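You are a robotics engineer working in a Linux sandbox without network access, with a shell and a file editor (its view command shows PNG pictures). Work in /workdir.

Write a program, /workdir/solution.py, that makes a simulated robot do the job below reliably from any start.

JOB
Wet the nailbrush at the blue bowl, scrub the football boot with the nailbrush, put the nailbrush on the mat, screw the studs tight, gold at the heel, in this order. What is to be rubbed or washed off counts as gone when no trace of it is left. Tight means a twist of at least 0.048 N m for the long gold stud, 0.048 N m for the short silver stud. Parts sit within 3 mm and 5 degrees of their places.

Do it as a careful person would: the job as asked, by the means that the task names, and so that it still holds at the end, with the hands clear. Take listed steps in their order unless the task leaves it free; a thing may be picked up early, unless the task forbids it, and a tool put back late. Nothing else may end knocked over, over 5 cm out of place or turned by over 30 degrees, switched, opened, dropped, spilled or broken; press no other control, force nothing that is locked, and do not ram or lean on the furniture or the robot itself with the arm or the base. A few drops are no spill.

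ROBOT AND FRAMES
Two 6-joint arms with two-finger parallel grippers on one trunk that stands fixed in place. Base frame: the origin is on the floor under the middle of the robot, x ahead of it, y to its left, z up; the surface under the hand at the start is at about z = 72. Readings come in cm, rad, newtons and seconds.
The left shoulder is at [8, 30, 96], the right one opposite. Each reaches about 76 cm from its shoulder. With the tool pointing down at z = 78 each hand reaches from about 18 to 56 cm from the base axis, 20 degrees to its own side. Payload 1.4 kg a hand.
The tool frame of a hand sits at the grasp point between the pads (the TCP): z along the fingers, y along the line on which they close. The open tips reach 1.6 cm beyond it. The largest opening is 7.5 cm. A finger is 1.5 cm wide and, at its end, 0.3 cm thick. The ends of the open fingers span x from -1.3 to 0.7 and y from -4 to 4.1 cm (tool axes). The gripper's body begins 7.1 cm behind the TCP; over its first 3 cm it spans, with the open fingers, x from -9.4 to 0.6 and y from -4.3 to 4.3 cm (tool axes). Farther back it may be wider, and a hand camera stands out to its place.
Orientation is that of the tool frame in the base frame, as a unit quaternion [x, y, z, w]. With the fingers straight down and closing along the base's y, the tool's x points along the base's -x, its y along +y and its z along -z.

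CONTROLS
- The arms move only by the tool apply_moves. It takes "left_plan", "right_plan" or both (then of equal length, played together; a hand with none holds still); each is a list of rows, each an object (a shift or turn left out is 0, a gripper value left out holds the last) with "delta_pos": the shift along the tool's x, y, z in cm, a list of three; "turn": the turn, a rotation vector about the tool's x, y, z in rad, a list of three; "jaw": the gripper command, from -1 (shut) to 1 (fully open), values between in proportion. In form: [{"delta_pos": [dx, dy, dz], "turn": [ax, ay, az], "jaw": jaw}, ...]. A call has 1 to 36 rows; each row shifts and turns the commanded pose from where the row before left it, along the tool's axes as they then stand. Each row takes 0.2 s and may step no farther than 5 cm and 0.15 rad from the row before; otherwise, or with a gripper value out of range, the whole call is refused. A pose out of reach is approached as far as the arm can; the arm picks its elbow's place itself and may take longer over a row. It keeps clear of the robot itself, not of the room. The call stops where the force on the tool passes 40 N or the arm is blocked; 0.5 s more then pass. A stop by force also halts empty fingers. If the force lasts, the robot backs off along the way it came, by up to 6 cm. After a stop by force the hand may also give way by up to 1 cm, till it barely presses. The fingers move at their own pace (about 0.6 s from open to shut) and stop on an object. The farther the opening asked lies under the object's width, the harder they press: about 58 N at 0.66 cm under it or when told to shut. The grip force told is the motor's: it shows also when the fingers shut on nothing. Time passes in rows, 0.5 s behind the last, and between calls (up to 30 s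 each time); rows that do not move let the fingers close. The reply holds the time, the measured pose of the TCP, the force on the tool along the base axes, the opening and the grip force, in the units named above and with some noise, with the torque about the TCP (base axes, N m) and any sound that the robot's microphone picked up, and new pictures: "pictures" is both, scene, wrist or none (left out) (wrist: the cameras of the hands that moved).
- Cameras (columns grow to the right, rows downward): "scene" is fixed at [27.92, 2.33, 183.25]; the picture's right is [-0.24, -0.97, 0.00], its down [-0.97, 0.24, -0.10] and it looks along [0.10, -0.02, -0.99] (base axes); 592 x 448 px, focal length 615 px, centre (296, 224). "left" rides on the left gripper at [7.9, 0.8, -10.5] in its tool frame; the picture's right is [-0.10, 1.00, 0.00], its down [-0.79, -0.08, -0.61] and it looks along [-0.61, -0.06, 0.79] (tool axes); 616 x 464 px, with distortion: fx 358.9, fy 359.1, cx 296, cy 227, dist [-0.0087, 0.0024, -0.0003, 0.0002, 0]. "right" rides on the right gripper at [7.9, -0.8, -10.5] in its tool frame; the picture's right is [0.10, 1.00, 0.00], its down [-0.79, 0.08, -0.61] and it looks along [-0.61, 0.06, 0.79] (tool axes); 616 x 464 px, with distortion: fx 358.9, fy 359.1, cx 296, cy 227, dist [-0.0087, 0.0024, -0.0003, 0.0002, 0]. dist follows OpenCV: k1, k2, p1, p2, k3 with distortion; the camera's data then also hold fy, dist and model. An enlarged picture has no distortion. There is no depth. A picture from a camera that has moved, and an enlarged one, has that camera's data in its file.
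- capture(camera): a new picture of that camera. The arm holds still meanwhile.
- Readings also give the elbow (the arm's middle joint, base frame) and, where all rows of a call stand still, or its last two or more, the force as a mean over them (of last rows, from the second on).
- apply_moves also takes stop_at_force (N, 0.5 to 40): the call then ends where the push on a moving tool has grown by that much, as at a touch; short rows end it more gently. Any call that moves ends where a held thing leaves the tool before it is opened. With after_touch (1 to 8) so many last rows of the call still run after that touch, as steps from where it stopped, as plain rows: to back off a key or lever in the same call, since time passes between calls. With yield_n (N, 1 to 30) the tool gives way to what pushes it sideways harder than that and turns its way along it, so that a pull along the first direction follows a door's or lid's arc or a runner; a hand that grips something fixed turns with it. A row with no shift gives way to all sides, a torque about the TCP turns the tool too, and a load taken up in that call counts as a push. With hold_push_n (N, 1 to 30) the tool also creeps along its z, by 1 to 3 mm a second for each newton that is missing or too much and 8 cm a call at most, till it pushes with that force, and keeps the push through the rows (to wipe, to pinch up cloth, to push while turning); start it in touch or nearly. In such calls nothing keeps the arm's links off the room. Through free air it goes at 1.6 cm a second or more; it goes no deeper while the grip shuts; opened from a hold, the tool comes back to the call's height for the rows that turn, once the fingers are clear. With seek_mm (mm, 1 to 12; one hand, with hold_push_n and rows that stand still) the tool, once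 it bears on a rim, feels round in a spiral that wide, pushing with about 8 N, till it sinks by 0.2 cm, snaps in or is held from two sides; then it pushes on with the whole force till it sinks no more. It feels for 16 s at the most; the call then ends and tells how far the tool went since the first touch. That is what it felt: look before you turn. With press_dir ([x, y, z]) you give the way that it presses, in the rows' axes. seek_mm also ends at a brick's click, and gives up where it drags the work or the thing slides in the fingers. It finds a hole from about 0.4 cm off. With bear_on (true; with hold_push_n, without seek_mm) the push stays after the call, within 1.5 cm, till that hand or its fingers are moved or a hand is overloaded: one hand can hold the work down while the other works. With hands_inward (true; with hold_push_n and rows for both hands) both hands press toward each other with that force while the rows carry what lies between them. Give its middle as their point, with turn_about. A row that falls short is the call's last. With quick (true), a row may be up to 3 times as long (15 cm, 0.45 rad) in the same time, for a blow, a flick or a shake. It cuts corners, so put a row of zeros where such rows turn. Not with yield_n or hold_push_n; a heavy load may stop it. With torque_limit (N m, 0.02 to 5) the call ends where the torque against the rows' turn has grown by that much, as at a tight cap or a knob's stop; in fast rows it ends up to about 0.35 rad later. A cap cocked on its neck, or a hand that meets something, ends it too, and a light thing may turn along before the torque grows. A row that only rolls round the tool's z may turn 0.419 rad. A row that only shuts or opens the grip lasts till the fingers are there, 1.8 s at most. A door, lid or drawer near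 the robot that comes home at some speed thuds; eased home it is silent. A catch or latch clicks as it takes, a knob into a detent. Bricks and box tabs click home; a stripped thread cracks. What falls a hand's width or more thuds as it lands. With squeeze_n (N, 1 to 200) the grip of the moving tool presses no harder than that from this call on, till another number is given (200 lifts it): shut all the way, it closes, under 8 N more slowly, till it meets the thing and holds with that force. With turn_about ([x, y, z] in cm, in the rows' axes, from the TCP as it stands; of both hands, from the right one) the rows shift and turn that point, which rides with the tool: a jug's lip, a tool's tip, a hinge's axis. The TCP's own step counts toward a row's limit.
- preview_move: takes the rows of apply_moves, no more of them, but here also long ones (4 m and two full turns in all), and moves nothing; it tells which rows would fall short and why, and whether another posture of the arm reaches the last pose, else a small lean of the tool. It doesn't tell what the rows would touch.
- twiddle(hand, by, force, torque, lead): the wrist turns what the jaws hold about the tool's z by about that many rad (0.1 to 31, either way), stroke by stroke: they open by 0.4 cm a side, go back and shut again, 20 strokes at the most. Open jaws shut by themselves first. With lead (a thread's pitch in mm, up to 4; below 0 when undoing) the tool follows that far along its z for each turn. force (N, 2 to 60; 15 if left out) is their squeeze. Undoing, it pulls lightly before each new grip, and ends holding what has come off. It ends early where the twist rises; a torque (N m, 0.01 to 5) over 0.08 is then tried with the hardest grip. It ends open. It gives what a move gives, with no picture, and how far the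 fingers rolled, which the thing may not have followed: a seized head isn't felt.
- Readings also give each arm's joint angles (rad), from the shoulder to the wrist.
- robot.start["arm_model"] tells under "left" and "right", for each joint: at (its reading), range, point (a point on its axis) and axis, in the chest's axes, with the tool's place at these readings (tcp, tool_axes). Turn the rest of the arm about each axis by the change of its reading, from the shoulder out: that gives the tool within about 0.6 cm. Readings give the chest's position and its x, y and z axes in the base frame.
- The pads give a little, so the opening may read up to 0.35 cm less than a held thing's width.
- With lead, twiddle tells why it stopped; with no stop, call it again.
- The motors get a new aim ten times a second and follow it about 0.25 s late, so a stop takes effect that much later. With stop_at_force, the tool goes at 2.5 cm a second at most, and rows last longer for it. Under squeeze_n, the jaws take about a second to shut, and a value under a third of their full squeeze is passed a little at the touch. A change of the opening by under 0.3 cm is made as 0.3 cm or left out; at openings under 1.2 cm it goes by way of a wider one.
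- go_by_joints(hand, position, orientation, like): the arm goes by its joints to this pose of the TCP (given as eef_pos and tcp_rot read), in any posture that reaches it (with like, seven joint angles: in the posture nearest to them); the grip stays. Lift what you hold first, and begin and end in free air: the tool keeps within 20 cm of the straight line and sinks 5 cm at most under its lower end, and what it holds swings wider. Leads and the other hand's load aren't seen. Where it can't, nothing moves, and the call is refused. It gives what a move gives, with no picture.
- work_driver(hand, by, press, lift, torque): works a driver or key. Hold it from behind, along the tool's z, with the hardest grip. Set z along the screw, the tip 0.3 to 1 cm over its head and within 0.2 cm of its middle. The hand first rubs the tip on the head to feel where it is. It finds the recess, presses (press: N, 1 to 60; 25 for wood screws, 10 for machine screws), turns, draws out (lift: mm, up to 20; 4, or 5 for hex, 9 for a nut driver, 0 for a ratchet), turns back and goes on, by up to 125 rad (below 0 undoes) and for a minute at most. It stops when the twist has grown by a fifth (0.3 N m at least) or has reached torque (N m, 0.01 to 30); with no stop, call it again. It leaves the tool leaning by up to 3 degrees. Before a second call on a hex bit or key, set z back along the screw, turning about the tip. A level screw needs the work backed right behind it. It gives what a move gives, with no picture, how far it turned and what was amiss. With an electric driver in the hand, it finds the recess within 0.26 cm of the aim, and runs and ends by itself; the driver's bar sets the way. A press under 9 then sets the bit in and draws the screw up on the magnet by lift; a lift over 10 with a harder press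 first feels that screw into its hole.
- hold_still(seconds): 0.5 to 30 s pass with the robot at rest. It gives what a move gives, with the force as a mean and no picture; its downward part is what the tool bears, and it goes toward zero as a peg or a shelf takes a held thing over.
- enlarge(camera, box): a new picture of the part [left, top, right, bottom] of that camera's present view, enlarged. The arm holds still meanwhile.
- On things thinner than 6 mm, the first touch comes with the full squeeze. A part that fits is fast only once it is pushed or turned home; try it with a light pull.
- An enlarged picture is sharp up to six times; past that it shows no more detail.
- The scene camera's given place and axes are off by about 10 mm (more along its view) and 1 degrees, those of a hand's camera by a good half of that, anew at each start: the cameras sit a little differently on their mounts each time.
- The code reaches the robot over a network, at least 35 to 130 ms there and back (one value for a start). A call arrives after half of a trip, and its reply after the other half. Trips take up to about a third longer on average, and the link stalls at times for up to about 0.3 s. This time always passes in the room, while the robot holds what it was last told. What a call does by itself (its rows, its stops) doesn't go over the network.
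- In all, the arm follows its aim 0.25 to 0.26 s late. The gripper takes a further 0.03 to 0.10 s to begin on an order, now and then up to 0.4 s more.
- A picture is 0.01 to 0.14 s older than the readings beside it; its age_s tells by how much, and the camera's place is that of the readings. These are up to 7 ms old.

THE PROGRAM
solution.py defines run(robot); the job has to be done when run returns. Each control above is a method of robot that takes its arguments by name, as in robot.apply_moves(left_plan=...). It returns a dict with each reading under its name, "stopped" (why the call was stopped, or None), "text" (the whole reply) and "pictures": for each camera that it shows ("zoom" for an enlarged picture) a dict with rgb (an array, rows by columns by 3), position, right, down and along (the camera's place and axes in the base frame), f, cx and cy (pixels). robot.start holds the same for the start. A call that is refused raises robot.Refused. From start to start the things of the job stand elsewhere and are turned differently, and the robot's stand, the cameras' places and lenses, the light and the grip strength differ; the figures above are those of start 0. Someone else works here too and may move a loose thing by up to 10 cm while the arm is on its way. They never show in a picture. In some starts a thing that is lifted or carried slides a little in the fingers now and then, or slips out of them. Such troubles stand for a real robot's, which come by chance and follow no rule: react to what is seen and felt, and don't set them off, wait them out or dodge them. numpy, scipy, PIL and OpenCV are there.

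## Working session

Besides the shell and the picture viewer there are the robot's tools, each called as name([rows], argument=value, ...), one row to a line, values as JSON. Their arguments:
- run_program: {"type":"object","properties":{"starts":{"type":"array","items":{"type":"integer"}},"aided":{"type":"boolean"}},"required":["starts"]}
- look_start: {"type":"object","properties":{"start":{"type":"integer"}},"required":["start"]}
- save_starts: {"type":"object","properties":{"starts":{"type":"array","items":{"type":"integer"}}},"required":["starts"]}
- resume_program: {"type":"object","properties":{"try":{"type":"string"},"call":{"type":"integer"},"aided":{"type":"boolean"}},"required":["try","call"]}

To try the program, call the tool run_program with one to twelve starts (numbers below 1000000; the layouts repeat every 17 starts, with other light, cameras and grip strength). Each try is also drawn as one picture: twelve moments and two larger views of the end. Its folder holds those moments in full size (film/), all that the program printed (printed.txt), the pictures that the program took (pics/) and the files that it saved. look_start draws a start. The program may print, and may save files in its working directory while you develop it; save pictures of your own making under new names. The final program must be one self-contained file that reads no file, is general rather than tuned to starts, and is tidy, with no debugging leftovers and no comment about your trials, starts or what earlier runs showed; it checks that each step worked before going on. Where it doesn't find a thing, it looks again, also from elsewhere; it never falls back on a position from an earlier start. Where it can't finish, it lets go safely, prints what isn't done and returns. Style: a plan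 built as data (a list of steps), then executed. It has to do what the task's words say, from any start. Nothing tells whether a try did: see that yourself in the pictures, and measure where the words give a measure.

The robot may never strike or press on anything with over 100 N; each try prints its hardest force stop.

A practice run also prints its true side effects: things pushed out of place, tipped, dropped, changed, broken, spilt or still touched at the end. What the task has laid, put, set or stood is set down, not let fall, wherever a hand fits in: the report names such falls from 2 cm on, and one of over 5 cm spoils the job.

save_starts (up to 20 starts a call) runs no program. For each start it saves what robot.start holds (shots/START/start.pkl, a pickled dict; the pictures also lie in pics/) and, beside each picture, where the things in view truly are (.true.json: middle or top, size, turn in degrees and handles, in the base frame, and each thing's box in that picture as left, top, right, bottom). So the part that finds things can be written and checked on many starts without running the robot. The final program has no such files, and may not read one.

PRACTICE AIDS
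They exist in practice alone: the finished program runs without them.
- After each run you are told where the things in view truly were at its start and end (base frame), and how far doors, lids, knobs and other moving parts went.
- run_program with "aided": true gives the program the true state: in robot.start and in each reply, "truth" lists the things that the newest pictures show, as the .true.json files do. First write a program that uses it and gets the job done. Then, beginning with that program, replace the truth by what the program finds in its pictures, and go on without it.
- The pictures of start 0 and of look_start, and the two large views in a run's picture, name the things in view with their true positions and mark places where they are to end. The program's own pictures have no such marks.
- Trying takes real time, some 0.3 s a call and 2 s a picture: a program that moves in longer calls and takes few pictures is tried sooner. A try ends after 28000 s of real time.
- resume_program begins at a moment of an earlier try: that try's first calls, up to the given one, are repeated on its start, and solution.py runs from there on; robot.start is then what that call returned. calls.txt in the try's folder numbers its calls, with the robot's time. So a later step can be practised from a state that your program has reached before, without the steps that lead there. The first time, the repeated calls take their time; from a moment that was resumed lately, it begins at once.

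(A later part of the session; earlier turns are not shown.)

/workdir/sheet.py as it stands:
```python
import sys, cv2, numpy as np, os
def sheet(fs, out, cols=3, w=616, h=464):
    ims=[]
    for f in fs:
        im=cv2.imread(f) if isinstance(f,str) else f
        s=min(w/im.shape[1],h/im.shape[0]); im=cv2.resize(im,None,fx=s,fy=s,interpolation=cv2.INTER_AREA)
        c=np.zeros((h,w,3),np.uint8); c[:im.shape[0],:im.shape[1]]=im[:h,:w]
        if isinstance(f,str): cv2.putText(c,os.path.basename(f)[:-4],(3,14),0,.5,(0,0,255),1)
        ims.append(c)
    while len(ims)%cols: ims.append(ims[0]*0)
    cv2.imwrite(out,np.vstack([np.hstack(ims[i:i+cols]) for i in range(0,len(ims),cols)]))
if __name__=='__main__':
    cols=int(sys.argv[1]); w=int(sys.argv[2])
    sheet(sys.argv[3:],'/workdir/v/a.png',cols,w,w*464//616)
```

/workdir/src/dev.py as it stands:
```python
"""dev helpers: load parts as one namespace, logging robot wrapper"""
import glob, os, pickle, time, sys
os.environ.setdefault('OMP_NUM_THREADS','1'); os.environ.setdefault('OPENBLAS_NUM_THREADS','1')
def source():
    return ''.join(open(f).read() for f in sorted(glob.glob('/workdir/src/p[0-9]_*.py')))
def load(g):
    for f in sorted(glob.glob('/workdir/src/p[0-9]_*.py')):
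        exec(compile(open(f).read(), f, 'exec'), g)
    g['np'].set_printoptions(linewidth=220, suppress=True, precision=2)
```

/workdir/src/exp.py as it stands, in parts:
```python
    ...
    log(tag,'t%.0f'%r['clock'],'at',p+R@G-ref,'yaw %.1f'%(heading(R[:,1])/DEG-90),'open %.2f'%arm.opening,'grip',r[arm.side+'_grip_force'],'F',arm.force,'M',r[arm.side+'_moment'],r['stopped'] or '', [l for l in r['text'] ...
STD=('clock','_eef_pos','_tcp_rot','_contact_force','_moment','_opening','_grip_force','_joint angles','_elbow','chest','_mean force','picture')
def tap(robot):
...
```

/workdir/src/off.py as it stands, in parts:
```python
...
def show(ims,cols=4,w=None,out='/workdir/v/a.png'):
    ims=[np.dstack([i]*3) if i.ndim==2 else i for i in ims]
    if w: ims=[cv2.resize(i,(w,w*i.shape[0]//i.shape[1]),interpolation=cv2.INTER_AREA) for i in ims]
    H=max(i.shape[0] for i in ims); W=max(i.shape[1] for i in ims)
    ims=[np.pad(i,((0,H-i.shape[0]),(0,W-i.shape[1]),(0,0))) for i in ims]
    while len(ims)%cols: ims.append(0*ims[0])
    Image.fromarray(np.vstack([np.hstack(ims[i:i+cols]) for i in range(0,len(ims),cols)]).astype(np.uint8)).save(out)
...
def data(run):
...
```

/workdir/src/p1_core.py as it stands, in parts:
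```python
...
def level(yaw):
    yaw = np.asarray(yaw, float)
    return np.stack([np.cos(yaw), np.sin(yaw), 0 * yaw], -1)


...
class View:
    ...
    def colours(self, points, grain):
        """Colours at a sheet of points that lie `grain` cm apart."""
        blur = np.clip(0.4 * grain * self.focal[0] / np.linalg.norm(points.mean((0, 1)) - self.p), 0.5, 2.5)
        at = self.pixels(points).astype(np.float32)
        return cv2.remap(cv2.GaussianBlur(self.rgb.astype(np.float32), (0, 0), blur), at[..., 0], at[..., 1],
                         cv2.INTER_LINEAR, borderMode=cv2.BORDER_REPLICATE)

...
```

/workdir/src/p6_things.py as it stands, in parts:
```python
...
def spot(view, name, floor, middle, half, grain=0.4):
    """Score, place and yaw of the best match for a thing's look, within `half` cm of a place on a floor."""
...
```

```bash
cd /workdir; mkdir -p bak; cp -r src bak/src016; for s in 1; do cut -c1-190 runs/016_start$s/log.txt; done; for s in 11 15; do grep -E "MUD|pressed|wet|!|cal " runs/016_start$s/log.txt | cut -c1-200; done; for s in 7 2 0; do echo == $s; grep -v "^  File\|^    [a-z~^]" runs/016_start$s/log.txt | tail -n +4 | cut -c1-250; done
```

```text
    ! 1 apply_moves None left joints allow a turn about the tool's z of: [2.094, -2.094]
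    ! 3 apply_moves None right joints allow a turn about the tool's z of: [2.094, -2.094]
[48.8 14.4 86.4] 0.0 [ 53.2 -24.   77. ] [ 30.8 -19.6  75.7] [ 35.6 -19.2  72.3]
t4 #5 calibrate left 7
    ! 6 apply_moves None right joints allow a turn about the tool's z of: [2.094, -2.094]
    ! 7 apply_moves None left joints allow a turn about the tool's z of: [2.443, -1.745]
    ! 9 apply_moves None left joints allow a turn about the tool's z of: [0.524, -0.175]
    ! 11 apply_moves None left joints allow a turn about the tool's z of: [3.491, -0.698]
    ! 14 apply_moves None left joints allow a turn about the tool's z of: [1.222, -2.967]
    ! 16 apply_moves None left joints allow a turn about the tool's z of: [2.618, -1.396]
    ! 18 apply_moves None left joints allow a turn about the tool's z of: [2.967, -1.396]
    ! 21 apply_moves None left joints allow a turn about the tool's z of: [1.745, -2.443]
cal 7 True 1.02 [ 0.26 -0.04  0.   -1.56  1.72  3.68] [-2.02  0.19  0.02]
t37 #22 calibrate right 4
    ! 23 apply_moves None left joints allow a turn about the tool's z of: [2.094, -2.094]
    ! 24 apply_moves None right joints allow a turn about the tool's z of: [2.094, -2.094]
    ! 27 apply_moves None right joints allow a turn about the tool's z of: [0.698, -0.524]
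    ! 30 apply_moves None right joints allow a turn about the tool's z of: [0.698, -0.873]
    ! 33 apply_moves None right joints allow a turn about the tool's z of: [2.793, -1.396]
    ! 36 apply_moves None right joints allow a turn about the tool's z of: [1.745, -2.443]
cal 4 True 0.73 [ 0.3   0.02  0.08 -1.02  1.77 -2.51] [-1.85  0.82 -0.08]
t61 #38 wet_brush
t61 #38 locate right bowl
    ! 39 apply_moves None right joints allow a turn about the tool's z of: [1.745, -2.269]
   fit 1 bowl 0.43 [ 52.18 -24.47  75.25] y0 t3.0 moved [-0.62 -0.07  0.75] truth [54.4, -24.8, 74.5] y-122.0 t0
t65 #40 hold_brush right dip
    ! 41 apply_moves None right joints allow a turn about the tool's z of: [1.745, -2.269]
t67 #41 locate right brush
    ! 42 apply_moves None right joints allow a turn about the tool's z of: [1.222, -2.967]
   fit 2 brush 0.47 [ 30.05 -19.83  73.93] y-89 t1.8 moved [-0.   -0.21 -0.22] truth [31.9, -20.1, 74.1] y90.0 t0
t69 #43 take_brush right
    ! 44 apply_moves None right joints allow a turn about the tool's z of: [3.665, -0.524]
   fit 3 brush 0.62 [ 30.46 -19.44  73.85] y-90 t0.9 moved [ 0.46  0.4  -0.07] truth [31.9, -20.1, 74.1] y90.0 t0
    ! 46 apply_moves None right joints allow a turn about the tool's z of: [3.665, -0.524]
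   fit 4 brush 0.66 [ 30.31 -19.45  73.82] y-89 t0.8 moved [-0.13 -0.03 -0.04] truth [31.9, -20.1, 74.1] y90.0 t0
    ! 48 apply_moves None right joints allow a turn about the tool's z of: [3.665, -0.524]
    ! 49 apply_moves None right joints allow a turn about the tool's z of: [3.665, -0.524]
    ! 50 apply_moves None right joints allow a turn about the tool's z of: [3.665, -0.524]
   fit 5 brush 0.60 [ 30.73 -19.51  76.83] y91 t2.2 moved [0.52 0.01 0.1 ] truth [32.2, -20.1, 77.1] y91.0 t2
   fit 6 brush 0.59 [ 30.73 -19.52  76.83] y91 t2.4 moved [ 0.01 -0.    0.  ] truth [32.1, -20.1, 77.1] y91.0 t2
    ! 53 apply_moves None right joints allow a turn about the tool's z of: [2.094, -2.094]
   fit 7 brush 0.64 [ 51.78 -24.51  83.35] y7 t0.8 moved [0.03 0.01 0.  ] truth [52.9, -24.8, 83.7] y7.0 t1
   fit 8 bowl 0.38 [ 52.28 -24.77  74.53] y0 t4.0 moved [ 0.1  -0.3  -0.73] truth [54.4, -24.8, 74.5] y-122.0 t0
    ! 55 apply_moves None right joints allow a turn about the tool's z of: [2.094, -2.094]
   fit 9 brush 0.61 [ 51.71 -24.91  79.28] y7 t1.4 moved [ 0.   -0.   -0.01] truth [52.9, -25.2, 79.6] y7.0 t1
   fit 10 bowl 0.48 [ 52.43 -24.63  74.6 ] y0 t1.1 moved [0.15 0.14 0.07] truth [54.4, -24.8, 74.5] y-122.0 t0
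    ! 57 apply_moves None right joints allow a turn about the tool's z of: [2.094, -2.094]
    ! 58 apply_moves None right joints allow a turn about the tool's z of: [2.094, -2.094]
    ! 59 apply_moves None right joints allow a turn about the tool's z of: [2.094, -2.094]
    ! 60 apply_moves None right joints allow a turn about the tool's z of: [2.094, -2.094]
   fit 11 brush 0.63 [ 52.15 -24.72  79.45] y7 t3.8 moved [0.04 0.01 0.02] truth [53.2, -25.0, 79.7] y7.0 t4
wet -3.427660410545343 (np.float32(0.972998), np.float32(0.73877394))
t98 #61 hold_brush left scrub
   fit 12 brush 0.63 [ 52.15 -24.72  79.45] y7 t3.8 moved [-0.  0.  0.] truth [53.3, -25.0, 79.7] y7.0 t4
t98 #62 set_brush right
    ! 63 apply_moves None right joints allow a turn about the tool's z of: [1.222, -2.793]
   fit 13 brush 0.53 [48.39  7.14 90.83] y0 t1.3 moved [ 0.03 -0.04  0.01] truth [49.3, 6.7, 90.9] y1.0 t0
    ! 65 apply_moves None right joints allow a turn about the tool's z of: [1.396, -2.793]
    ! 66 apply_moves None right joints allow a turn about the tool's z of: [1.396, -2.793]
    ! 67 apply_moves None right joints allow a turn about the tool's z of: [1.396, -2.793]
    ! 68 apply_moves None right joints allow a turn about the tool's z of: [1.396, -0.349]
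    ! 69 apply_moves None right joints allow a turn about the tool's z of: [1.396, -0.349]
    ! 70 apply_moves None left joints allow a turn about the tool's z of: [2.094, -2.094]
t111 #70 locate left brush
    ! 71 apply_moves None right joints allow a turn about the tool's z of: [2.094, -2.269]
    ! 72 apply_moves None left joints allow a turn about the tool's z of: [1.745, -2.443]
   fit 14 brush 0.42 [49.86  5.03 86.51] y8 t24.8 moved [ 1.29 -1.94 -1.91] truth [49.7, 6.2, 88.2] y1.0 t0
    ! 74 apply_moves None left joints allow a turn about the tool's z of: [1.745, -2.443]
t123 #74 locate left brush
    ! 75 apply_moves None left joints allow a turn about the tool's z of: [1.745, -2.443]
   fit 15 brush 0.42 [49.24  6.26 88.15] y-4 t7.3 moved [ 0.96  0.12 -0.11] truth [49.7, 6.2, 88.2] y1.0 t0
t124 #76 take_brush left
    ! 77 apply_moves None left joints allow a turn about the tool's z of: [2.443, -1.745]
   fit 16 brush 0.56 [48.78  6.4  88.31] y1 t2.5 moved [-0.66  0.08  0.17] truth [49.7, 6.2, 88.2] y1.0 t0
    ! 79 apply_moves None left joints allow a turn about the tool's z of: [2.443, -1.571]
   fit 17 brush 0.56 [48.87  6.45 88.2 ] y1 t0.6 moved [ 0.11 -0.02 -0.11] truth [49.7, 6.2, 88.2] y1.0 t0
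    ! 81 apply_moves None left joints allow a turn about the tool's z of: [2.443, -1.745]
    ! 82 apply_moves None left joints allow a turn about the tool's z of: [2.443, -1.745]
    ! 83 apply_moves None left joints allow a turn about the tool's z of: [2.443, -1.745]
   fit 18 brush 0.56 [48.82  6.7  91.25] y1 t3.2 moved [0.03 0.03 0.25] truth [49.6, 6.4, 91.2] y0.0 t3
   fit 19 brush 0.56 [48.83  6.7  91.25] y1 t3.2 moved [ 0.01  0.   -0.  ] truth [49.6, 6.4, 91.2] y0.0 t3
t133 #85 mud_left left
    ! 86 apply_moves None left joints allow a turn about the tool's z of: [0.698, -3.491]
    ! 88 apply_moves None left joints allow a turn about the tool's z of: [1.047, -3.142]
MUD 0 52.3 truth [50.0, 14.0, 82.0] y-90.0 t0
t141 #89 scrub_once left 4 1
    ! 90 apply_moves None left joints allow a turn about the tool's z of: [2.269, -1.745]
   fit 20 brush 0.57 [48.43 14.54 90.16] y-0 t1.3 moved [ 0.01 -0.   -0.  ] truth [49.3, 14.2, 90.2] y0.0 t1
    ! 92 apply_moves None left joints allow a turn about the tool's z of: [2.269, -1.745]
    ! 93 apply_moves None left joints allow a turn about the tool's z of: [2.269, -1.745]
    ! 94 apply_moves None left joints allow a turn about the tool's z of: [2.269, -1.745]
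    ! 95 apply_moves None left joints allow a turn about the tool's z of: [2.269, -1.745]
    ! 96 apply_moves None left joints allow a turn about the tool's z of: [2.269, -1.745]
    ! 97 apply_moves None left joints allow a turn about the tool's z of: [2.269, -1.745]
  pressed [-0.5   4.36  0.01]
t156 #97 mud_left left
    ! 98 apply_moves None left joints allow a turn about the tool's z of: [0.698, -3.491]
    ! 100 apply_moves None left joints allow a turn about the tool's z of: [1.047, -3.142]
MUD 1 52.2 truth [50.0, 14.0, 82.0] y-90.0 t0
t164 #101 scrub_once left 4 1
    ! 102 apply_moves None left joints allow a turn about the tool's z of: [2.269, -1.745]
   fit 21 brush 0.59 [48.4  14.68 90.14] y-0 t2.5 moved [ 0.   -0.01  0.01] truth [49.3, 14.4, 90.2] y0.0 t2
    ! 104 apply_moves None left joints allow a turn about the tool's z of: [2.269, -1.745]
    ! 105 apply_moves None left joints allow a turn about the tool's z of: [2.269, -1.745]
    ! 106 apply_moves None left joints allow a turn about the tool's z of: [2.269, -1.745]
    ! 107 apply_moves None left joints allow a turn about the tool's z of: [2.269, -1.745]
    ! 108 apply_moves None left joints allow a turn about the tool's z of: [2.269, -1.745]
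    ! 109 apply_moves None left joints allow a turn about the tool's z of: [2.269, -1.745]
  pressed [-0.5   4.53  0.03]
t179 #109 mud_left left
    ! 110 apply_moves None left joints allow a turn about the tool's z of: [0.698, -3.491]
    ! 112 apply_moves None left joints allow a turn about the tool's z of: [1.047, -3.142]
MUD 2 52.1 truth [50.0, 14.0, 82.0] y-90.0 t0
t186 #113 scrub_once left 4 3
    ! 114 apply_moves None left joints allow a turn about the tool's z of: [2.269, -1.745]
   fit 22 brush 0.58 [48.36 14.74 90.13] y0 t1.8 moved [-0.02  0.01  0.  ] truth [49.2, 14.4, 90.2] y0.0 t1
    ! 116 apply_moves None left joints allow a turn about the tool's z of: [2.269, -1.745]
    ! 117 apply_moves None left joints allow a turn about the tool's z of: [2.269, -1.745]
    ! 118 apply_moves None left joints allow a turn about the tool's z of: [2.269, -1.745]
    ! 119 apply_moves None left joints allow a turn about the tool's z of: [2.269, -1.745]
    ! 120 apply_moves None left joints allow a turn about the tool's z of: [2.269, -1.745]
    ! 121 apply_moves None left joints allow a turn about the tool's z of: [2.269, -1.745]
    ! 122 apply_moves None left joints allow a turn about the tool's z of: [2.269, -1.745]
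    ! 123 apply_moves None left joints allow a turn about the tool's z of: [2.269, -1.745]
    ! 124 apply_moves None left joints allow a turn about the tool's z of: [2.269, -1.745]
  pressed [-0.75  4.92  0.04]
t211 #124 mud_left left
    ! 125 apply_moves None left joints allow a turn about the tool's z of: [0.698, -3.491]
    ! 127 apply_moves None left joints allow a turn about the tool's z of: [1.047, -3.142]
MUD 3 51.5 truth [50.0, 14.0, 82.0] y-90.0 t0
t219 #128 scrub_once left 4 3
    ! 129 apply_moves None left joints allow a turn about the tool's z of: [2.269, -1.745]
   fit 23 brush 0.56 [48.36 14.75 90.13] y0 t2.7 moved [0.03 0.   0.01] truth [49.2, 14.3, 90.2] y0.0 t2
    ! 131 apply_moves None left joints allow a turn about the tool's z of: [2.269, -1.92]
    ! 132 apply_moves None left joints allow a turn about the tool's z of: [2.269, -1.745]
    ! 133 apply_moves None left joints allow a turn about the tool's z of: [2.269, -1.745]
    ! 134 apply_moves None left joints allow a turn about the tool's z of: [2.269, -1.745]
    ! 135 apply_moves None left joints allow a turn about the tool's z of: [2.269, -1.745]
    ! 136 apply_moves None left joints allow a turn about the tool's z of: [2.269, -1.745]
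    ! 137 apply_moves None left joints allow a turn about the tool's z of: [2.269, -1.745]
    ! 138 apply_moves None left joints allow a turn about the tool's z of: [2.269, -1.745]
    ! 139 apply_moves None left joints allow a turn about the tool's z of: [2.269, -1.745]
  pressed [-0.75  4.17  0.05]
t243 #139 mud_left left
    ! 140 apply_moves None left joints allow a turn about the tool's z of: [2.793, -1.396]
    ! 142 apply_moves None left joints allow a turn about the tool's z of: [3.142, -1.047]
MUD 4 46.7 truth [50.0, 14.0, 82.0] y-90.0 t0
t250 #143 scrub_once left 4 3
    ! 144 apply_moves None left joints allow a turn about the tool's z of: [2.269, -1.745]
   fit 24 brush 0.58 [48.24 14.76 90.15] y-1 t2.3 moved [-0.03 -0.06  0.  ] truth [49.1, 14.5, 90.2] y0.0 t2
    ! 146 apply_moves None left joints allow a turn about the tool's z of: [2.269, -1.745]
    ! 147 apply_moves None left joints allow a turn about the tool's z of: [2.269, -1.745]
    ! 148 apply_moves None left joints allow a turn about the tool's z of: [2.269, -1.745]
    ! 149 apply_moves None left joints allow a turn about the tool's z of: [2.269, -1.745]
    ! 150 apply_moves None left joints allow a turn about the tool's z of: [2.269, -1.745]
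    ! 151 apply_moves None left joints allow a turn about the tool's z of: [2.269, -1.745]
    ! 152 apply_moves None left joints allow a turn about the tool's z of: [2.269, -1.745]
    ! 153 apply_moves None left joints allow a turn about the tool's z of: [2.269, -1.745]
    ! 154 apply_moves None left joints allow a turn about the tool's z of: [2.269, -1.745]
  pressed [-0.75  5.07  0.08]
t274 #154 scrub_once left 4 3
    ! 155 apply_moves None left joints allow a turn about the tool's z of: [2.269, -1.745]
   fit 25 brush 0.63 [48.38 14.33 90.33] y-3 t1.8 moved [ 0.08 -0.27 -0.02] truth [49.1, 14.3, 90.3] y0.0 t2
    ! 157 apply_moves None left joints allow a turn about the tool's z of: [2.443, -1.745]
    ! 158 apply_moves None left joints allow a turn about the tool's z of: [2.443, -1.745]
    ! 159 apply_moves None left joints allow a turn about the tool's z of: [2.443, -1.745]
    ! 160 apply_moves None left joints allow a turn about the tool's z of: [2.443, -1.745]
    ! 161 apply_moves None left joints allow a turn about the tool's z of: [2.443, -1.745]
    ! 162 apply_moves None left joints allow a turn about the tool's z of: [2.443, -1.745]
    ! 163 apply_moves None left joints allow a turn about the tool's z of: [2.443, -1.745]
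    ! 164 apply_moves None left joints allow a turn about the tool's z of: [2.443, -1.745]
    ! 165 apply_moves None left joints allow a turn about the tool's z of: [2.443, -1.745]
  pressed [-0.75  5.34  0.05]
t296 #165 scrub_once left 4 3
    ! 166 apply_moves None left joints allow a turn about the tool's z of: [2.443, -1.745]
   fit 26 brush 0.63 [48.56 14.36 90.87] y-1 t0.4 moved [ 0.02 -0.09 -0.  ] truth [49.3, 14.5, 90.8] y3.0 t1
    ! 168 apply_moves None left joints allow a turn about the tool's z of: [2.443, -1.745]
    ! 169 apply_moves None left joints allow a turn about the tool's z of: [2.443, -1.745]
    ! 170 apply_moves None left joints allow a turn about the tool's z of: [2.443, -1.745]
    ! 171 apply_moves None left joints allow a turn about the tool's z of: [2.443, -1.745]
    ! 172 apply_moves None left joints allow a turn about the tool's z of: [2.443, -1.745]
    ! 173 apply_moves None left joints allow a turn about the tool's z of: [2.443, -1.745]
    ! 174 apply_moves None left joints allow a turn about the tool's z of: [2.443, -1.745]
    ! 175 apply_moves None left joints allow a turn about the tool's z of: [2.443, -1.745]
    ! 176 apply_moves None left joints allow a turn about the tool's z of: [2.443, -1.745]
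< truncated lines 186-671 >
... left joints allow a turn about the tool's z of: [1.222, -2.967]
    ! 260 apply_moves None left joints allow a turn about the tool's z of: [1.396, -2.793]
MUD 6 51.8 truth [45.1, 19.0, 82.0] y-90.0 t0
    ! 263 apply_moves None left joints allow a turn about the tool's z of: [2.618, -1.571]
    ! 265 apply_moves None left joints allow a turn about the tool's z of: [1.222, -2.967]
    ! 267 apply_moves None left joints allow a turn about the tool's z of: [1.222, -2.967]
    ! 268 apply_moves None left joints allow a turn about the tool's z of: [1.222, -2.967]
    ! 269 apply_moves None left joints allow a turn about the tool's z of: [1.222, -2.967]
    ! 270 apply_moves None left joints allow a turn about the tool's z of: [1.222, -2.967]
    ! 271 apply_moves None left joints allow a turn about the tool's z of: [1.222, -2.967]
    ! 272 apply_moves None left joints allow a turn about the tool's z of: [1.571, -2.618]
    ! 274 apply_moves None left joints allow a turn about the tool's z of: [2.094, -2.094]
== 7
    ! 7 apply_moves None right joints allow a turn about the tool's z of: [2.094, -2.094]
    ! 9 apply_moves None left joints allow a turn about the tool's z of: [2.094, -2.094]
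    ! 10 apply_moves None right joints allow a turn about the tool's z of: [2.094, -2.094]
    ! 14 apply_moves None left joints allow a turn about the tool's z of: [2.094, -2.094]
    ! 15 apply_moves None right joints allow a turn about the tool's z of: [2.094, -2.094]
    ! 19 apply_moves None left joints allow a turn about the tool's z of: [2.094, -2.094]
    ! 20 apply_moves None right joints allow a turn about the tool's z of: [2.094, -2.094]
[51.2 19.6 86.4] 0.10471975511965978 [ 52.4 -13.6  77. ] [ 32.4 -12.4  75.7] [ 37.6 -16.   72.3]
t38 #23 calibrate left 7
    ! 24 apply_moves None right joints allow a turn about the tool's z of: [2.094, -2.094]
    ! 25 apply_moves None left joints allow a turn about the tool's z of: [2.443, -1.745]
    ! 27 apply_moves None left joints allow a turn about the tool's z of: [0.349, -0.698]
    ! 29 apply_moves None left joints allow a turn about the tool's z of: [3.665, -0.524]
    ! 31 apply_moves None left joints allow a turn about the tool's z of: [1.222, -2.967]
    ! 33 apply_moves None left joints allow a turn about the tool's z of: [2.967, -1.396]
    ! 35 apply_moves None left joints allow a turn about the tool's z of: [2.443, -1.745]
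    ! 37 apply_moves None left joints allow a turn about the tool's z of: [1.396, -2.793]
cal 7 True 1.10 [-5.37 -0.53  0.79  2.78  1.83 -0.92] [ 1.64 -4.3  -0.22]
t68 #38 calibrate right 4
    ! 39 apply_moves None left joints allow a turn about the tool's z of: [2.094, -2.094]
    ! 40 apply_moves None right joints allow a turn about the tool's z of: [2.094, -2.094]
    ! 43 apply_moves None right joints allow a turn about the tool's z of: [1.047, -3.142]
    ! 46 apply_moves None right joints allow a turn about the tool's z of: [0.524, -0.873]
    ! 49 apply_moves None right joints allow a turn about the tool's z of: [1.571, -2.618]
    ! 52 apply_moves None right joints allow a turn about the tool's z of: [1.571, -2.618]
cal 4 True 0.79 [ 5.56  0.33  0.43  2.5  -1.3   0.46] [ 7.43 -3.88 -0.24]
t93 #54 wet_brush
t93 #54 locate right bowl
    ! 55 apply_moves None right joints allow a turn about the tool's z of: [0.873, -3.142]
   fit 1 bowl 0.53 [ 55.23 -12.93  75.33] y-0 t0.4 moved [-0.37  0.27  0.83] truth [51.6, -13.8, 74.5] y90.0 t0
t97 #56 hold_brush right dip
    ! 57 apply_moves None right joints allow a turn about the tool's z of: [0.873, -3.142]
t99 #57 locate right brush
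    ! 58 apply_moves None right joints allow a turn about the tool's z of: [1.396, -2.793]
   fit 2 brush 0.34 [ 34.71 -11.01  72.42] y-63 t1.4 moved [-0.09  1.04 -1.73] truth [31.2, -10.4, 74.1] y-70.0 t6
    ! 60 apply_moves None right joints allow a turn about the tool's z of: [2.443, -1.92]
    ! 62 apply_moves None right joints allow a turn about the tool's z of: [3.316, -0.873]
   fit 3 brush 0.36 [ 34.99 -11.75  73.32] y-63 t4.6 moved [ 0.04  0.63 -0.83] truth [31.2, -10.4, 74.1] y-70.0 t6
t112 #63 take_brush right
    ! 64 apply_moves None right joints allow a turn about the tool's z of: [3.665, -0.524]
   fit 4 brush 0.64 [ 35.   -11.4   73.66] y-64 t5.6 moved [-0.03  0.37  0.34] truth [31.2, -10.4, 74.1] y-70.0 t6
    ! 66 apply_moves None right joints allow a turn about the tool's z of: [3.665, -0.524]
   fit 5 brush 0.64 [ 34.87 -11.21  73.72] y-64 t5.5 moved [-0.12  0.19  0.06] truth [31.2, -10.4, 74.1] y-70.0 t6
    ! 68 apply_moves None right joints allow a turn about the tool's z of: [3.665, -0.524]
    ! 69 apply_moves None right joints allow a turn about the tool's z of: [3.665, -0.524]
    ! 70 apply_moves None right joints allow a turn about the tool's z of: [3.665, -0.524]
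   fit 6 brush 0.61 [ 34.63 -11.37  76.66] y116 t1.0 moved [ 0.16 -0.09  0.06] truth [30.8, -10.4, 77.1] y-71.0 t1
   fit 7 brush 0.60 [ 34.66 -11.37  76.67] y116 t0.9 moved [ 0.03 -0.    0.01] truth [30.8, -10.4, 77.1] y-71.0 t1
    ! 73 apply_moves stopped in row 7 (right hand): the held thing left the tool; the commanded pose is now the measured one right joints allow a turn about the tool's z of: [2.793, -1.396] / stopped in row 7 (right hand): the held thing left the too
    ! 74 apply_moves None right joints allow a turn about the tool's z of: [2.793, -1.396]
Traceback (most recent call last):
<run_path>.Trouble: the right arm was stopped on its way

== 2
t4 #5 calibrate left 7
    ! 6 apply_moves None right joints allow a turn about the tool's z of: [2.094, -2.094]
    ! 7 apply_moves None left joints allow a turn about the tool's z of: [2.269, -1.745]
    ! 9 apply_moves None left joints allow a turn about the tool's z of: [0.698, -0.175]
    ! 11 apply_moves None left joints allow a turn about the tool's z of: [1.396, -2.793]
    ! 13 apply_moves None left joints allow a turn about the tool's z of: [3.316, -0.873]
    ! 15 apply_moves None left joints allow a turn about the tool's z of: [2.094, -2.094]
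    ! 17 apply_moves None left joints allow a turn about the tool's z of: [2.793, -1.396]
    ! 19 apply_moves None left joints allow a turn about the tool's z of: [1.396, -2.618]
cal 7 True 0.69 [ 0.03 -0.36  0.2   1.09  0.69  0.65] [ 0.37 -0.23 -0.22]
t31 #20 calibrate right 4
    ! 21 apply_moves None left joints allow a turn about the tool's z of: [2.094, -2.094]
    ! 22 apply_moves None right joints allow a turn about the tool's z of: [2.094, -2.094]
    ! 25 apply_moves None right joints allow a turn about the tool's z of: [0.175, -1.222]
    ! 28 apply_moves None right joints allow a turn about the tool's z of: [1.222, -0.873]
    ! 31 apply_moves None right joints allow a turn about the tool's z of: [1.571, -2.618]
    ! 34 apply_moves None right joints allow a turn about the tool's z of: [2.618, -1.571]
    ! 37 apply_moves None right joints allow a turn about the tool's z of: [2.094, -2.094]
    ! 40 apply_moves None right joints allow a turn about the tool's z of: [2.443, -1.745]
    ! 43 apply_moves None right joints allow a turn about the tool's z of: [1.745, -2.269]
    ! 46 apply_moves None right joints allow a turn about the tool's z of: [0.349, -1.571]
cal 4 True 0.57 [ 0.22 -0.14  2.04 -2.13  2.17 -1.83] [-0.51  0.53  0.58]
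t63 #48 wet_brush
t63 #48 locate right bowl
    ! 49 apply_moves None right joints allow a turn about the tool's z of: [2.269, -1.745]
   fit 1 bowl 0.36 [ 70.55 -11.89  75.09] y-0 t1.3 moved [-0.65 -0.29  0.59] truth [71.9, -10.8, 74.5] y80.0 t0
t66 #50 hold_brush right dip
    ! 51 apply_moves None right joints allow a turn about the tool's z of: [2.269, -1.745]
t69 #51 locate right brush
    ! 52 apply_moves None right joints allow a turn about the tool's z of: [3.142, -0.873]
   fit 2 brush 0.42 [41.65 -8.29 73.2 ] y34 t0.4 moved [-0.36  0.52 -0.95] truth [42.3, -8.2, 74.1] y34.0 t0
t72 #53 take_brush right
    ! 54 apply_moves None right joints allow a turn about the tool's z of: [2.094, -2.094]
   fit 3 brush 0.53 [41.66 -8.44 74.06] y34 t0.4 moved [ 0.03 -0.15  0.86] truth [42.3, -8.2, 74.1] y34.0 t0
    ! 56 apply_moves None right joints allow a turn about the tool's z of: [2.094, -2.094]
   fit 4 brush 0.58 [41.71 -8.36 74.2 ] y34 t0.7 moved [0.05 0.09 0.13] truth [42.3, -8.2, 74.1] y34.0 t0
    ! 58 apply_moves None right joints allow a turn about the tool's z of: [2.094, -2.094]
    ! 59 apply_moves None right joints allow a turn about the tool's z of: [2.094, -2.094]
    ! 60 apply_moves None right joints allow a turn about the tool's z of: [2.094, -2.094]
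   fit 5 brush 0.50 [41.33 -8.35 76.66] y36 t0.9 moved [-0.06  0.23  0.05] truth [41.9, -8.4, 76.7] y34.0 t0
   fit 6 brush 0.52 [41.15 -8.09 76.73] y40 t0.7 moved [-0.19  0.23  0.08] truth [41.8, -8.4, 76.6] y34.0 t1
    ! 63 apply_moves None right joints allow a turn about the tool's z of: [1.92, -2.094]
   fit 7 brush 0.59 [ 70.55 -12.65  82.8 ] y11 t1.4 moved [ 0.05 -0.34 -0.05] truth [70.5, -12.5, 82.8] y10.0 t1
   fit 8 bowl 0.51 [ 71.09 -11.31  75.  ] y-0 t1.3 moved [ 0.54  0.58 -0.1 ] truth [71.9, -10.8, 74.5] y80.0 t0
    ! 65 apply_moves None right joints allow a turn about the tool's z of: [1.92, -2.094]
   fit 9 brush 0.59 [ 70.95 -11.6   79.46] y14 t1.1 moved [ 0.05 -0.09 -0.01] truth [70.9, -11.4, 79.5] y15.0 t1
   fit 10 bowl 0.44 [ 70.63 -11.64  74.88] y-0 t1.4 moved [-0.46 -0.33 -0.12] truth [71.9, -10.8, 74.5] y80.0 t0
    ! 67 apply_moves None right joints allow a turn about the tool's z of: [2.094, -2.094]
    ! 68 apply_moves None right joints allow a turn about the tool's z of: [1.92, -2.094]
    ! 69 apply_moves None right joints allow a turn about the tool's z of: [2.094, -2.094]
    ! 70 apply_moves None right joints allow a turn about the tool's z of: [1.92, -2.094]
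    ! 71 apply_moves None right joints allow a turn about the tool's z of: [1.92, -2.094]
   fit 11 brush 0.43 [ 69.16 -11.96  80.38] y21 t5.7 moved [-1.34 -0.44  0.72] truth [70.4, -11.5, 79.8] y16.0 t2
wet -3.3024890010104713 (np.float32(0.88428944), np.float32(0.6416004))
t101 #72 hold_brush left scrub
   fit 12 brush 0.50 [ 68.62 -11.41  80.06] y30 t6.6 moved [-0.37  0.58 -0.32] truth [70.4, -11.5, 79.8] y16.0 t2
t101 #73 set_brush right
    ! 74 apply_moves None right joints allow a turn about the tool's z of: [3.665, -0.524]
   fit 13 brush 0.48 [32.11  0.48 75.88] y138 t7.2 moved [-0.04 -0.38 -0.42] truth [32.7, 2.4, 76.1] y121.0 t5
    ! 76 apply_moves None right joints allow a turn about the tool's z of: [3.491, -0.698]
    ! 77 apply_moves None right joints allow a turn about the tool's z of: [3.491, -0.698]
    ! 78 apply_moves None right joints allow a turn about the tool's z of: [3.491, -0.698]
    ! 79 apply_moves None right joints allow a turn about the tool's z of: [3.491, -0.698] / heard: thud
    ! 80 apply_moves None right joints allow a turn about the tool's z of: [3.491, -0.698]
    ! 81 apply_moves None left joints allow a turn about the tool's z of: [2.094, -2.094]
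t115 #81 locate left brush
    ! 82 apply_moves None right joints allow a turn about the tool's z of: [2.094, -2.094]
    ! 83 apply_moves None left joints allow a turn about the tool's z of: [0.873, -0.873]
    ! 85 apply_moves None left joints allow a turn about the tool's z of: [2.094, -2.094]
    ! 87 apply_moves None left joints allow a turn about the tool's z of: [2.094, -2.269]
    ! 89 apply_moves None left joints allow a turn about the tool's z of: [2.094, -2.094]
    ! 91 apply_moves None left joints allow a turn about the tool's z of: [2.094, -2.094]
    ! 93 apply_moves None left joints allow a turn about the tool's z of: [1.396, -2.967]
    ! 95 apply_moves None left joints allow a turn about the tool's z of: [1.745, -2.443]
    ! 97 apply_moves None left joints allow a turn about the tool's z of: [2.094, -2.094]
Traceback (most recent call last):
<run_path>.Trouble: the brush was not found

== 0
t4 #5 calibrate left 7
    ! 6 apply_moves None right joints allow a turn about the tool's z of: [2.094, -2.094]
    ! 7 apply_moves None left joints allow a turn about the tool's z of: [2.443, -1.745]
    ! 9 apply_moves None left joints allow a turn about the tool's z of: [0.524, -0.524]
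    ! 12 apply_moves None left joints allow a turn about the tool's z of: [1.222, -2.967]
    ! 15 apply_moves None left joints allow a turn about the tool's z of: [3.316, -0.873]
    ! 17 apply_moves None left joints allow a turn about the tool's z of: [0.349, -1.222]
    ! 19 apply_moves None left joints allow a turn about the tool's z of: [2.094, -2.269]
    ! 22 apply_moves None left joints allow a turn about the tool's z of: [1.571, -2.618]
cal 7 True 0.98 [ 0.14 -0.25 -0.05 -0.18  0.37  1.83] [ 1.4  -1.05 -0.22]
t33 #23 calibrate right 4
    ! 24 apply_moves None left joints allow a turn about the tool's z of: [2.094, -2.269]
    ! 25 apply_moves None right joints allow a turn about the tool's z of: [2.094, -2.094]
    ! 28 apply_moves None right joints allow a turn about the tool's z of: [0.698, -0.349]
    ! 31 apply_moves None right joints allow a turn about the tool's z of: [3.316, -0.873]
    ! 34 apply_moves None right joints allow a turn about the tool's z of: [1.396, -2.793]
    ! 37 apply_moves None right joints allow a turn about the tool's z of: [2.793, -1.396]
cal 4 True 0.42 [ 0.22 -0.11 -0.88 -2.42  1.18  2.39] [ 0.12 -1.02 -0.37]
t60 #39 wet_brush
t60 #39 locate right bowl
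    ! 40 apply_moves None right joints allow a turn about the tool's z of: [2.443, -1.745]
   fit 1 bowl 0.31 [ 55.68 -25.29  75.48] y0 t2.2 moved [-0.72 -0.49  0.98] truth [54.9, -23.9, 74.5] y-18.0 t0
    ! 42 apply_moves None right joints allow a turn about the tool's z of: [2.094, -2.094]
    ! 44 apply_moves None right joints allow a turn about the tool's z of: [3.142, -1.047]
   fit 2 bowl 0.30 [ 57.14 -24.29  73.37] y-0 t0.2 moved [ 0.74  0.91 -1.13] truth [54.9, -23.9, 74.5] y-18.0 t0
    ! 46 apply_moves None right joints allow a turn about the tool's z of: [2.618, -1.571]
   fit 3 bowl 0.29 [ 56.08 -25.29  75.62] y-0 t0.7 moved [-0.72 -0.49  1.12] truth [54.9, -23.9, 74.5] y-18.0 t0
    ! 48 apply_moves None right joints allow a turn about the tool's z of: [2.094, -2.094]
    ! 50 apply_moves None right joints allow a turn about the tool's z of: [2.793, -1.571]
   fit 4 bowl 0.27 [ 57.81 -24.4   73.24] y-0 t0.2 moved [ 1.41  0.4  -1.26] truth [54.9, -23.9, 74.5] y-18.0 t0
    ! 52 apply_moves None right joints allow a turn about the tool's z of: [2.443, -1.745]
   fit 5 bowl 0.34 [ 57.03 -24.54  73.21] y0 t0.2 moved [ 0.23  0.26 -1.29] truth [54.9, -23.9, 74.5] y-18.0 t0
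    ! 54 apply_moves None right joints allow a turn about the tool's z of: [2.094, -2.094]
Traceback (most recent call last):
<run_path>.Trouble: the bowl was not found
```

```bash
cd /workdir; sed -i "s/'_mean force','picture')/'_mean force','picture','joints allow')/" src/exp.py
for s in 1 11 15; do grep -E "MUD|pressed|^wet" runs/016_start$s/log.txt | cut -c1-34 | tr '\n' ' '; echo; done; python3 - <<'E'
exec(open('/workdir/src/off.py').read())
ims=[]
for s in (1,11,15):
    for d in data('runs/016_start%d'%s):
        t=np.exp(d['tone'].astype(np.float32)); ims.append(np.clip((t.T[::-1]/t.max()-.5)*500,0,255).astype(np.uint8))
show(ims,7,130)
E
```

```text
wet -3.427660410545343 (np.float32 MUD 0 52.3 truth [50.0, 14.0, 82.0   pressed [-0.5   4.36  0.01] MUD 1 52.2 truth [50.0, 14.0, 82.0   pressed [-0.5   4.53  0.03] MUD 2 52.1 truth [50.0, 14.0, 82.0   pressed [-0.75  4.92  0.04] MUD 3 51.5 truth [50.0, 14.0, 82.0   pressed [-0.75  4.17  0.05] MUD 4 46.7 truth [50.0, 14.0, 82.0   pressed [-0.75  5.07  0.08]   pressed [-0.75  5.34  0.05]   pressed [-0.75  5.26  0.02] MUD 5 47.7 truth [50.0, 14.0, 82.0   pressed [-0.75  4.5  -0.02]   pressed [-0.75  4.2   0.44]   pressed [-1.    5.99  0.11] MUD 6 33.5 truth [50.1, 14.0, 82.0 
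MUD 0 51.8 truth [50.0, 9.0, 82.0]   pressed [-1.5   7.42 -0.16] MUD 1 50.6 truth [50.0, 9.0, 82.0]   pressed [-0.75  7.96 -0.05] MUD 2 52.2 truth [50.0, 9.0, 82.0]   pressed [-1.75  8.29 -0.19] MUD 3 52.8 truth [50.1, 9.0, 82.0]   pressed [-1.    7.56  0.59] MUD 4 52.6 truth [50.1, 9.0, 82.0]   pressed [-2.5   5.69  0.31]   pressed [-1.75  7.47  0.2 ]   pressed [-2.5   5.91  0.66] MUD 5 52.8 truth [50.1, 9.0, 82.0]   pressed [-1.5   8.38  0.83]   pressed [-2.5   6.24  0.63]   pressed [-1.    7.72  0.72] MUD 6 53.9 truth [50.1, 9.0, 82.0] 
wet -2.5735260457385607 (np.float3 MUD 0 51.6 truth [45.0, 19.0, 82.0   pressed [-1.5   7.76 -0.08] MUD 1 51.9 truth [45.0, 19.0, 82.0   pressed [-1.75  8.03  0.08] MUD 2 52.0 truth [45.1, 19.0, 82.0   pressed [-1.5   7.45  0.14] MUD 3 52.1 truth [45.1, 19.0, 82.0   pressed [-1.75  7.13  0.19] MUD 4 51.6 truth [45.1, 19.0, 82.0   pressed [-2.25  7.49  0.28]   pressed [-0.75  7.08  0.68]   pressed [-1.5   7.43  0.3 ] MUD 5 52.1 truth [45.1, 19.0, 82.0   pressed [-1.5   7.48  0.07]   pressed [-2.25  7.48  0.23]   pressed [-2.5   6.76  0.37] MUD 6 51.8 truth [45.1, 19.0, 82.0 
```

View /workdir/v/a.png

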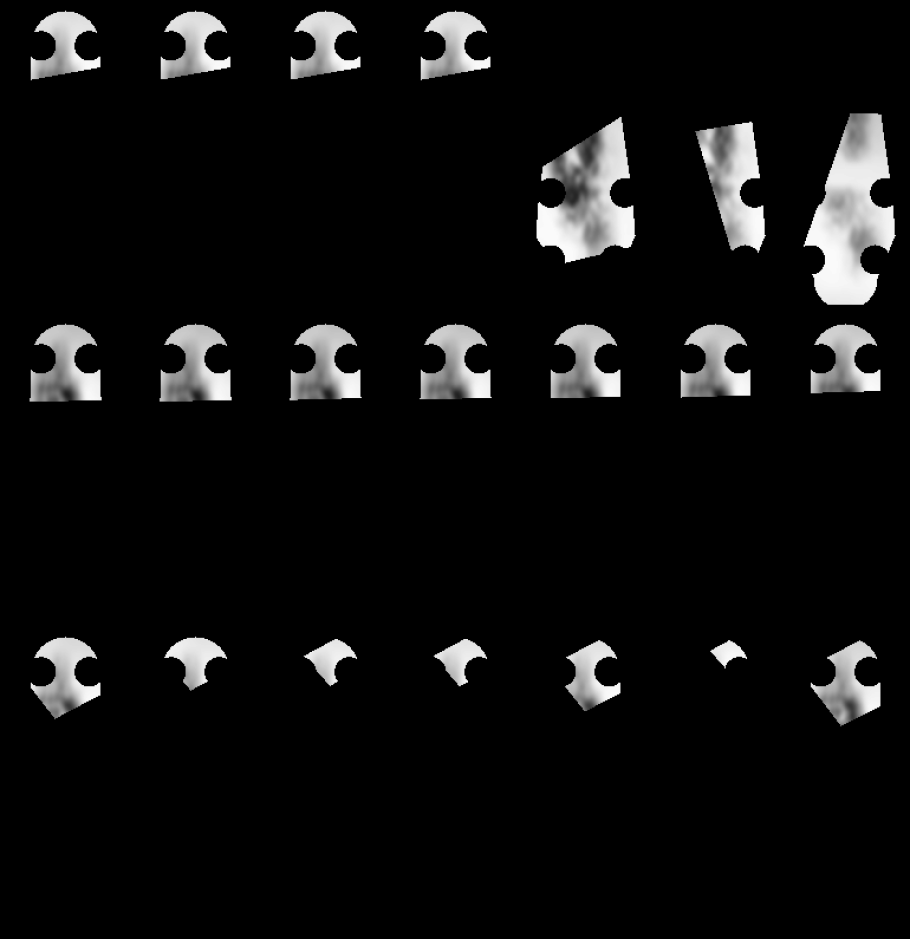

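```bash
cd /workdir; python3 - <<'E'
exec(open('/workdir/src/off.py').read())
ims=[]
for s in (1,15):
    for d in data('runs/016_start%d'%s):
        t=np.nan_to_num(d['stain'].astype(np.float32),posinf=.6); ims.append(np.clip(255-t.T[::-1]*500,0,255).astype(np.uint8))
show(ims,14,100,'/workdir/v/b.png')
fs=sorted(glob.glob('runs/016_start15/fit*.jpg')); f1=sorted(glob.glob('runs/016_start1/fit*.jpg')); f0=sorted(glob.glob('runs/016_start0/fit*.jpg'));f2=sorted(glob.glob('runs/016_start2/fit*.jpg'))
L=lambda f:np.array(Image.open(f))
show([L(f) for f in (fs[8],fs[9],fs[10],fs[-5],f1[13],f1[-5],f0[0],f2[11])],4,350)
a,b=L('v/a.png'),L('v/b.png'); Image.fromarray(np.vstack([a,b])).save('v/a.png')
E
grep -E "fit|^wet|!.*(stop|heard)" runs/016_start15/log.txt | cut -c1-150 | sed -n '7,34p'; grep -E "!.*(stop|heard|short)" runs/016_start1{,1}/log.txt | cut -c1-200
```

```text
   fit 7 brush 0.60 [ 52.05 -18.73  83.03] y14 t1.1 moved [ 0.01 -0.01  0.01] truth [52.3, -19.7, 83.5] y14.0 t0
   fit 8 bowl 0.47 [ 52.83 -18.61  74.53] y0 t1.5 moved [ 0.45 -0.1  -0.5 ] truth [54.0, -19.3, 74.5] y116.0 t0
   fit 9 brush 0.57 [ 52.3  -18.52  79.04] y14 t1.5 moved [-0.03 -0.    0.01] truth [52.6, -19.5, 79.6] y14.0 t1
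   fit 10 bowl 0.43 [ 52.82 -18.58  74.41] y0 t0.5 moved [-0.01  0.04 -0.12] truth [54.0, -19.3, 74.5] y116.0 t0
   fit 11 brush 0.58 [ 52.61 -18.66  79.32] y14 t1.9 moved [0.01 0.   0.01] truth [52.9, -19.6, 79.8] y14.0 t2
wet -2.5735260457385607 (np.float32(0.9536184), np.float32(0.94200027))
   fit 12 brush 0.58 [ 52.61 -18.66  79.32] y14 t1.9 moved [-0. -0.  0.] truth [52.9, -19.6, 79.8] y14.0 t2
   fit 13 brush 0.55 [43.8  12.37 90.71] y15 t0.9 moved [ 0.02 -0.02 -0.41] truth [44.3, 11.5, 90.7] y16.0 t1
   fit 14 brush 0.43 [44.15 10.93 87.5 ] y17 t2.0 moved [ 0.6  -0.92 -0.75] truth [44.3, 10.9, 88.2] y16.0 t0
   fit 15 brush 0.59 [44.03 11.44 88.31] y16 t1.0 moved [-0.05  0.5   0.81] truth [44.3, 10.9, 88.2] y16.0 t0
   fit 16 brush 0.57 [44.09 11.62 88.31] y16 t0.8 moved [0.04 0.23 0.  ] truth [44.3, 10.9, 88.2] y16.0 t0
   fit 17 brush 0.59 [44.03 11.38 91.01] y16 t0.3 moved [-0.04 -0.13  0.03] truth [44.3, 10.9, 90.9] y16.0 t1
   fit 18 brush 0.60 [44.03 11.38 91.01] y16 t0.3 moved [ 0.  0. -0.] truth [44.3, 10.9, 90.9] y16.0 t1
   fit 19 brush 0.53 [44.23 19.67 90.1 ] y-5 t0.7 moved [ 0.03 -0.01  0.02] truth [44.5, 19.2, 90.1] y-5.0 t1
   fit 20 brush 0.51 [44.25 19.96 90.36] y-3 t2.4 moved [0.05 0.22 0.15] truth [44.3, 19.3, 90.2] y-6.0 t5
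   fit 21 brush 0.51 [44.24 19.87 90.26] y-5 t3.1 moved [ 0.04 -0.    0.02] truth [44.3, 19.2, 90.2] y-8.0 t5
   fit 22 brush 0.49 [44.06 19.68 90.42] y-7 t2.2 moved [ 0.01 -0.11  0.08] truth [44.2, 19.1, 90.3] y-8.0 t6
   fit 23 brush 0.47 [44.08 19.21 90.45] y-12 t2.7 moved [-0.06 -0.51  0.13] truth [44.2, 19.3, 90.2] y-7.0 t6
   fit 24 brush 0.49 [43.8  19.02 90.11] y-15 t3.5 moved [-0.33 -0.66 -0.06] truth [44.1, 19.7, 89.7] y0.0 t6
   fit 25 brush 0.51 [44.19 19.92 90.24] y-2 t3.4 moved [ 0.03  0.17 -0.18] truth [44.3, 20.3, 90.1] y10.0 t8
   fit 26 brush 0.50 [44.34 20.74 90.15] y5 t4.6 moved [ 0.16  0.75 -0.33] truth [44.5, 20.5, 90.1] y8.0 t5
   fit 27 brush 0.47 [44.18 19.73 90.66] y7 t0.3 moved [0.03 0.11 0.15] truth [44.2, 19.4, 90.4] y8.0 t4
   fit 28 brush 0.47 [44.31 19.66 90.91] y4 t1.5 moved [-0.02 -0.04  0.13] truth [44.3, 19.1, 90.6] y6.0 t6
   fit 29 brush 0.66 [35.88 23.9  98.32] y-59 t49.2 moved [-0.06  0.38 -0.44] truth [36.4, 23.4, 98.6] y-59.0 t49
   fit 30 brush 0.57 [ 30.82 -14.63  77.19] y-110 t0.3 moved [-0.02  0.02  0.01] truth [31.7, -14.3, 76.5] y-109.0 t2
   fit 31 brush 0.45 [ 30.94 -14.59  74.97] y70 t2.1 moved [-0.03  0.37  0.82] truth [31.6, -14.7, 74.1] y-110.0 t0
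```

View /workdir/v/a.png

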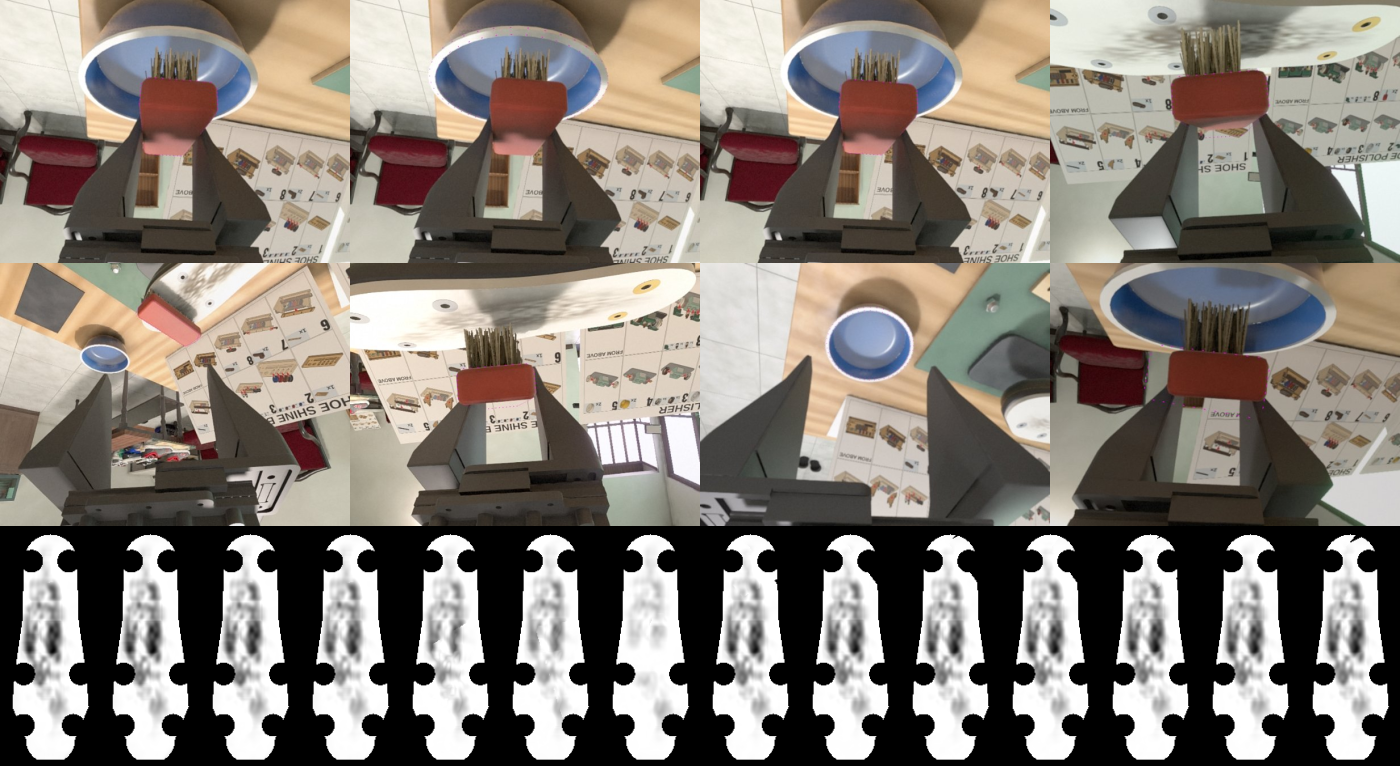

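```bash
cd /workdir; python3 - <<'E'
exec(open('/workdir/src/off.py').read())
D=data('runs/015_start51'); g=lambda t,i=0:[d for d in D if d['tag']==t][i]
ims=[]
c=np.array([54.9,-23.9,77])
for d in (g('dipscene',0),g('bowl'),g('over'),g('dip',0),g('dip',3)):
    v=d['view']
    if d['tag']=='dipscene': v.solids=[]
    s,p,_=spot(v,'bowl',72,c,5,.2)
    r,a=np.meshgrid(np.arange(4.5,8,.025),np.arange(0,360,1)*DEG,indexing='ij')
    cc=p if d['tag']=='dipscene' else c
    im=v.colours(cc+r[...,None]*level(a),.02); print(d['tag'],round(s,2),p-c)
    for k in range(0,140,20): im[k,::6]=(255,0,0)
    ims.append(im)
v=g('dip',0)['view']; ims.append(v.rgb[:200,120:480])
show([cv2.resize(i,(720,280)) for i in ims],2)
E
```

```text
dipscene 0.18 [1.4 0.  0. ]
bowl 0.71 [ 0.2 -0.2  0. ]
over 0.43 [0.8 0.  0. ]
dip 0.3 [ 0.  -0.2  0. ]
dip 0.23 [-0.4 -0.2  0. ]
```

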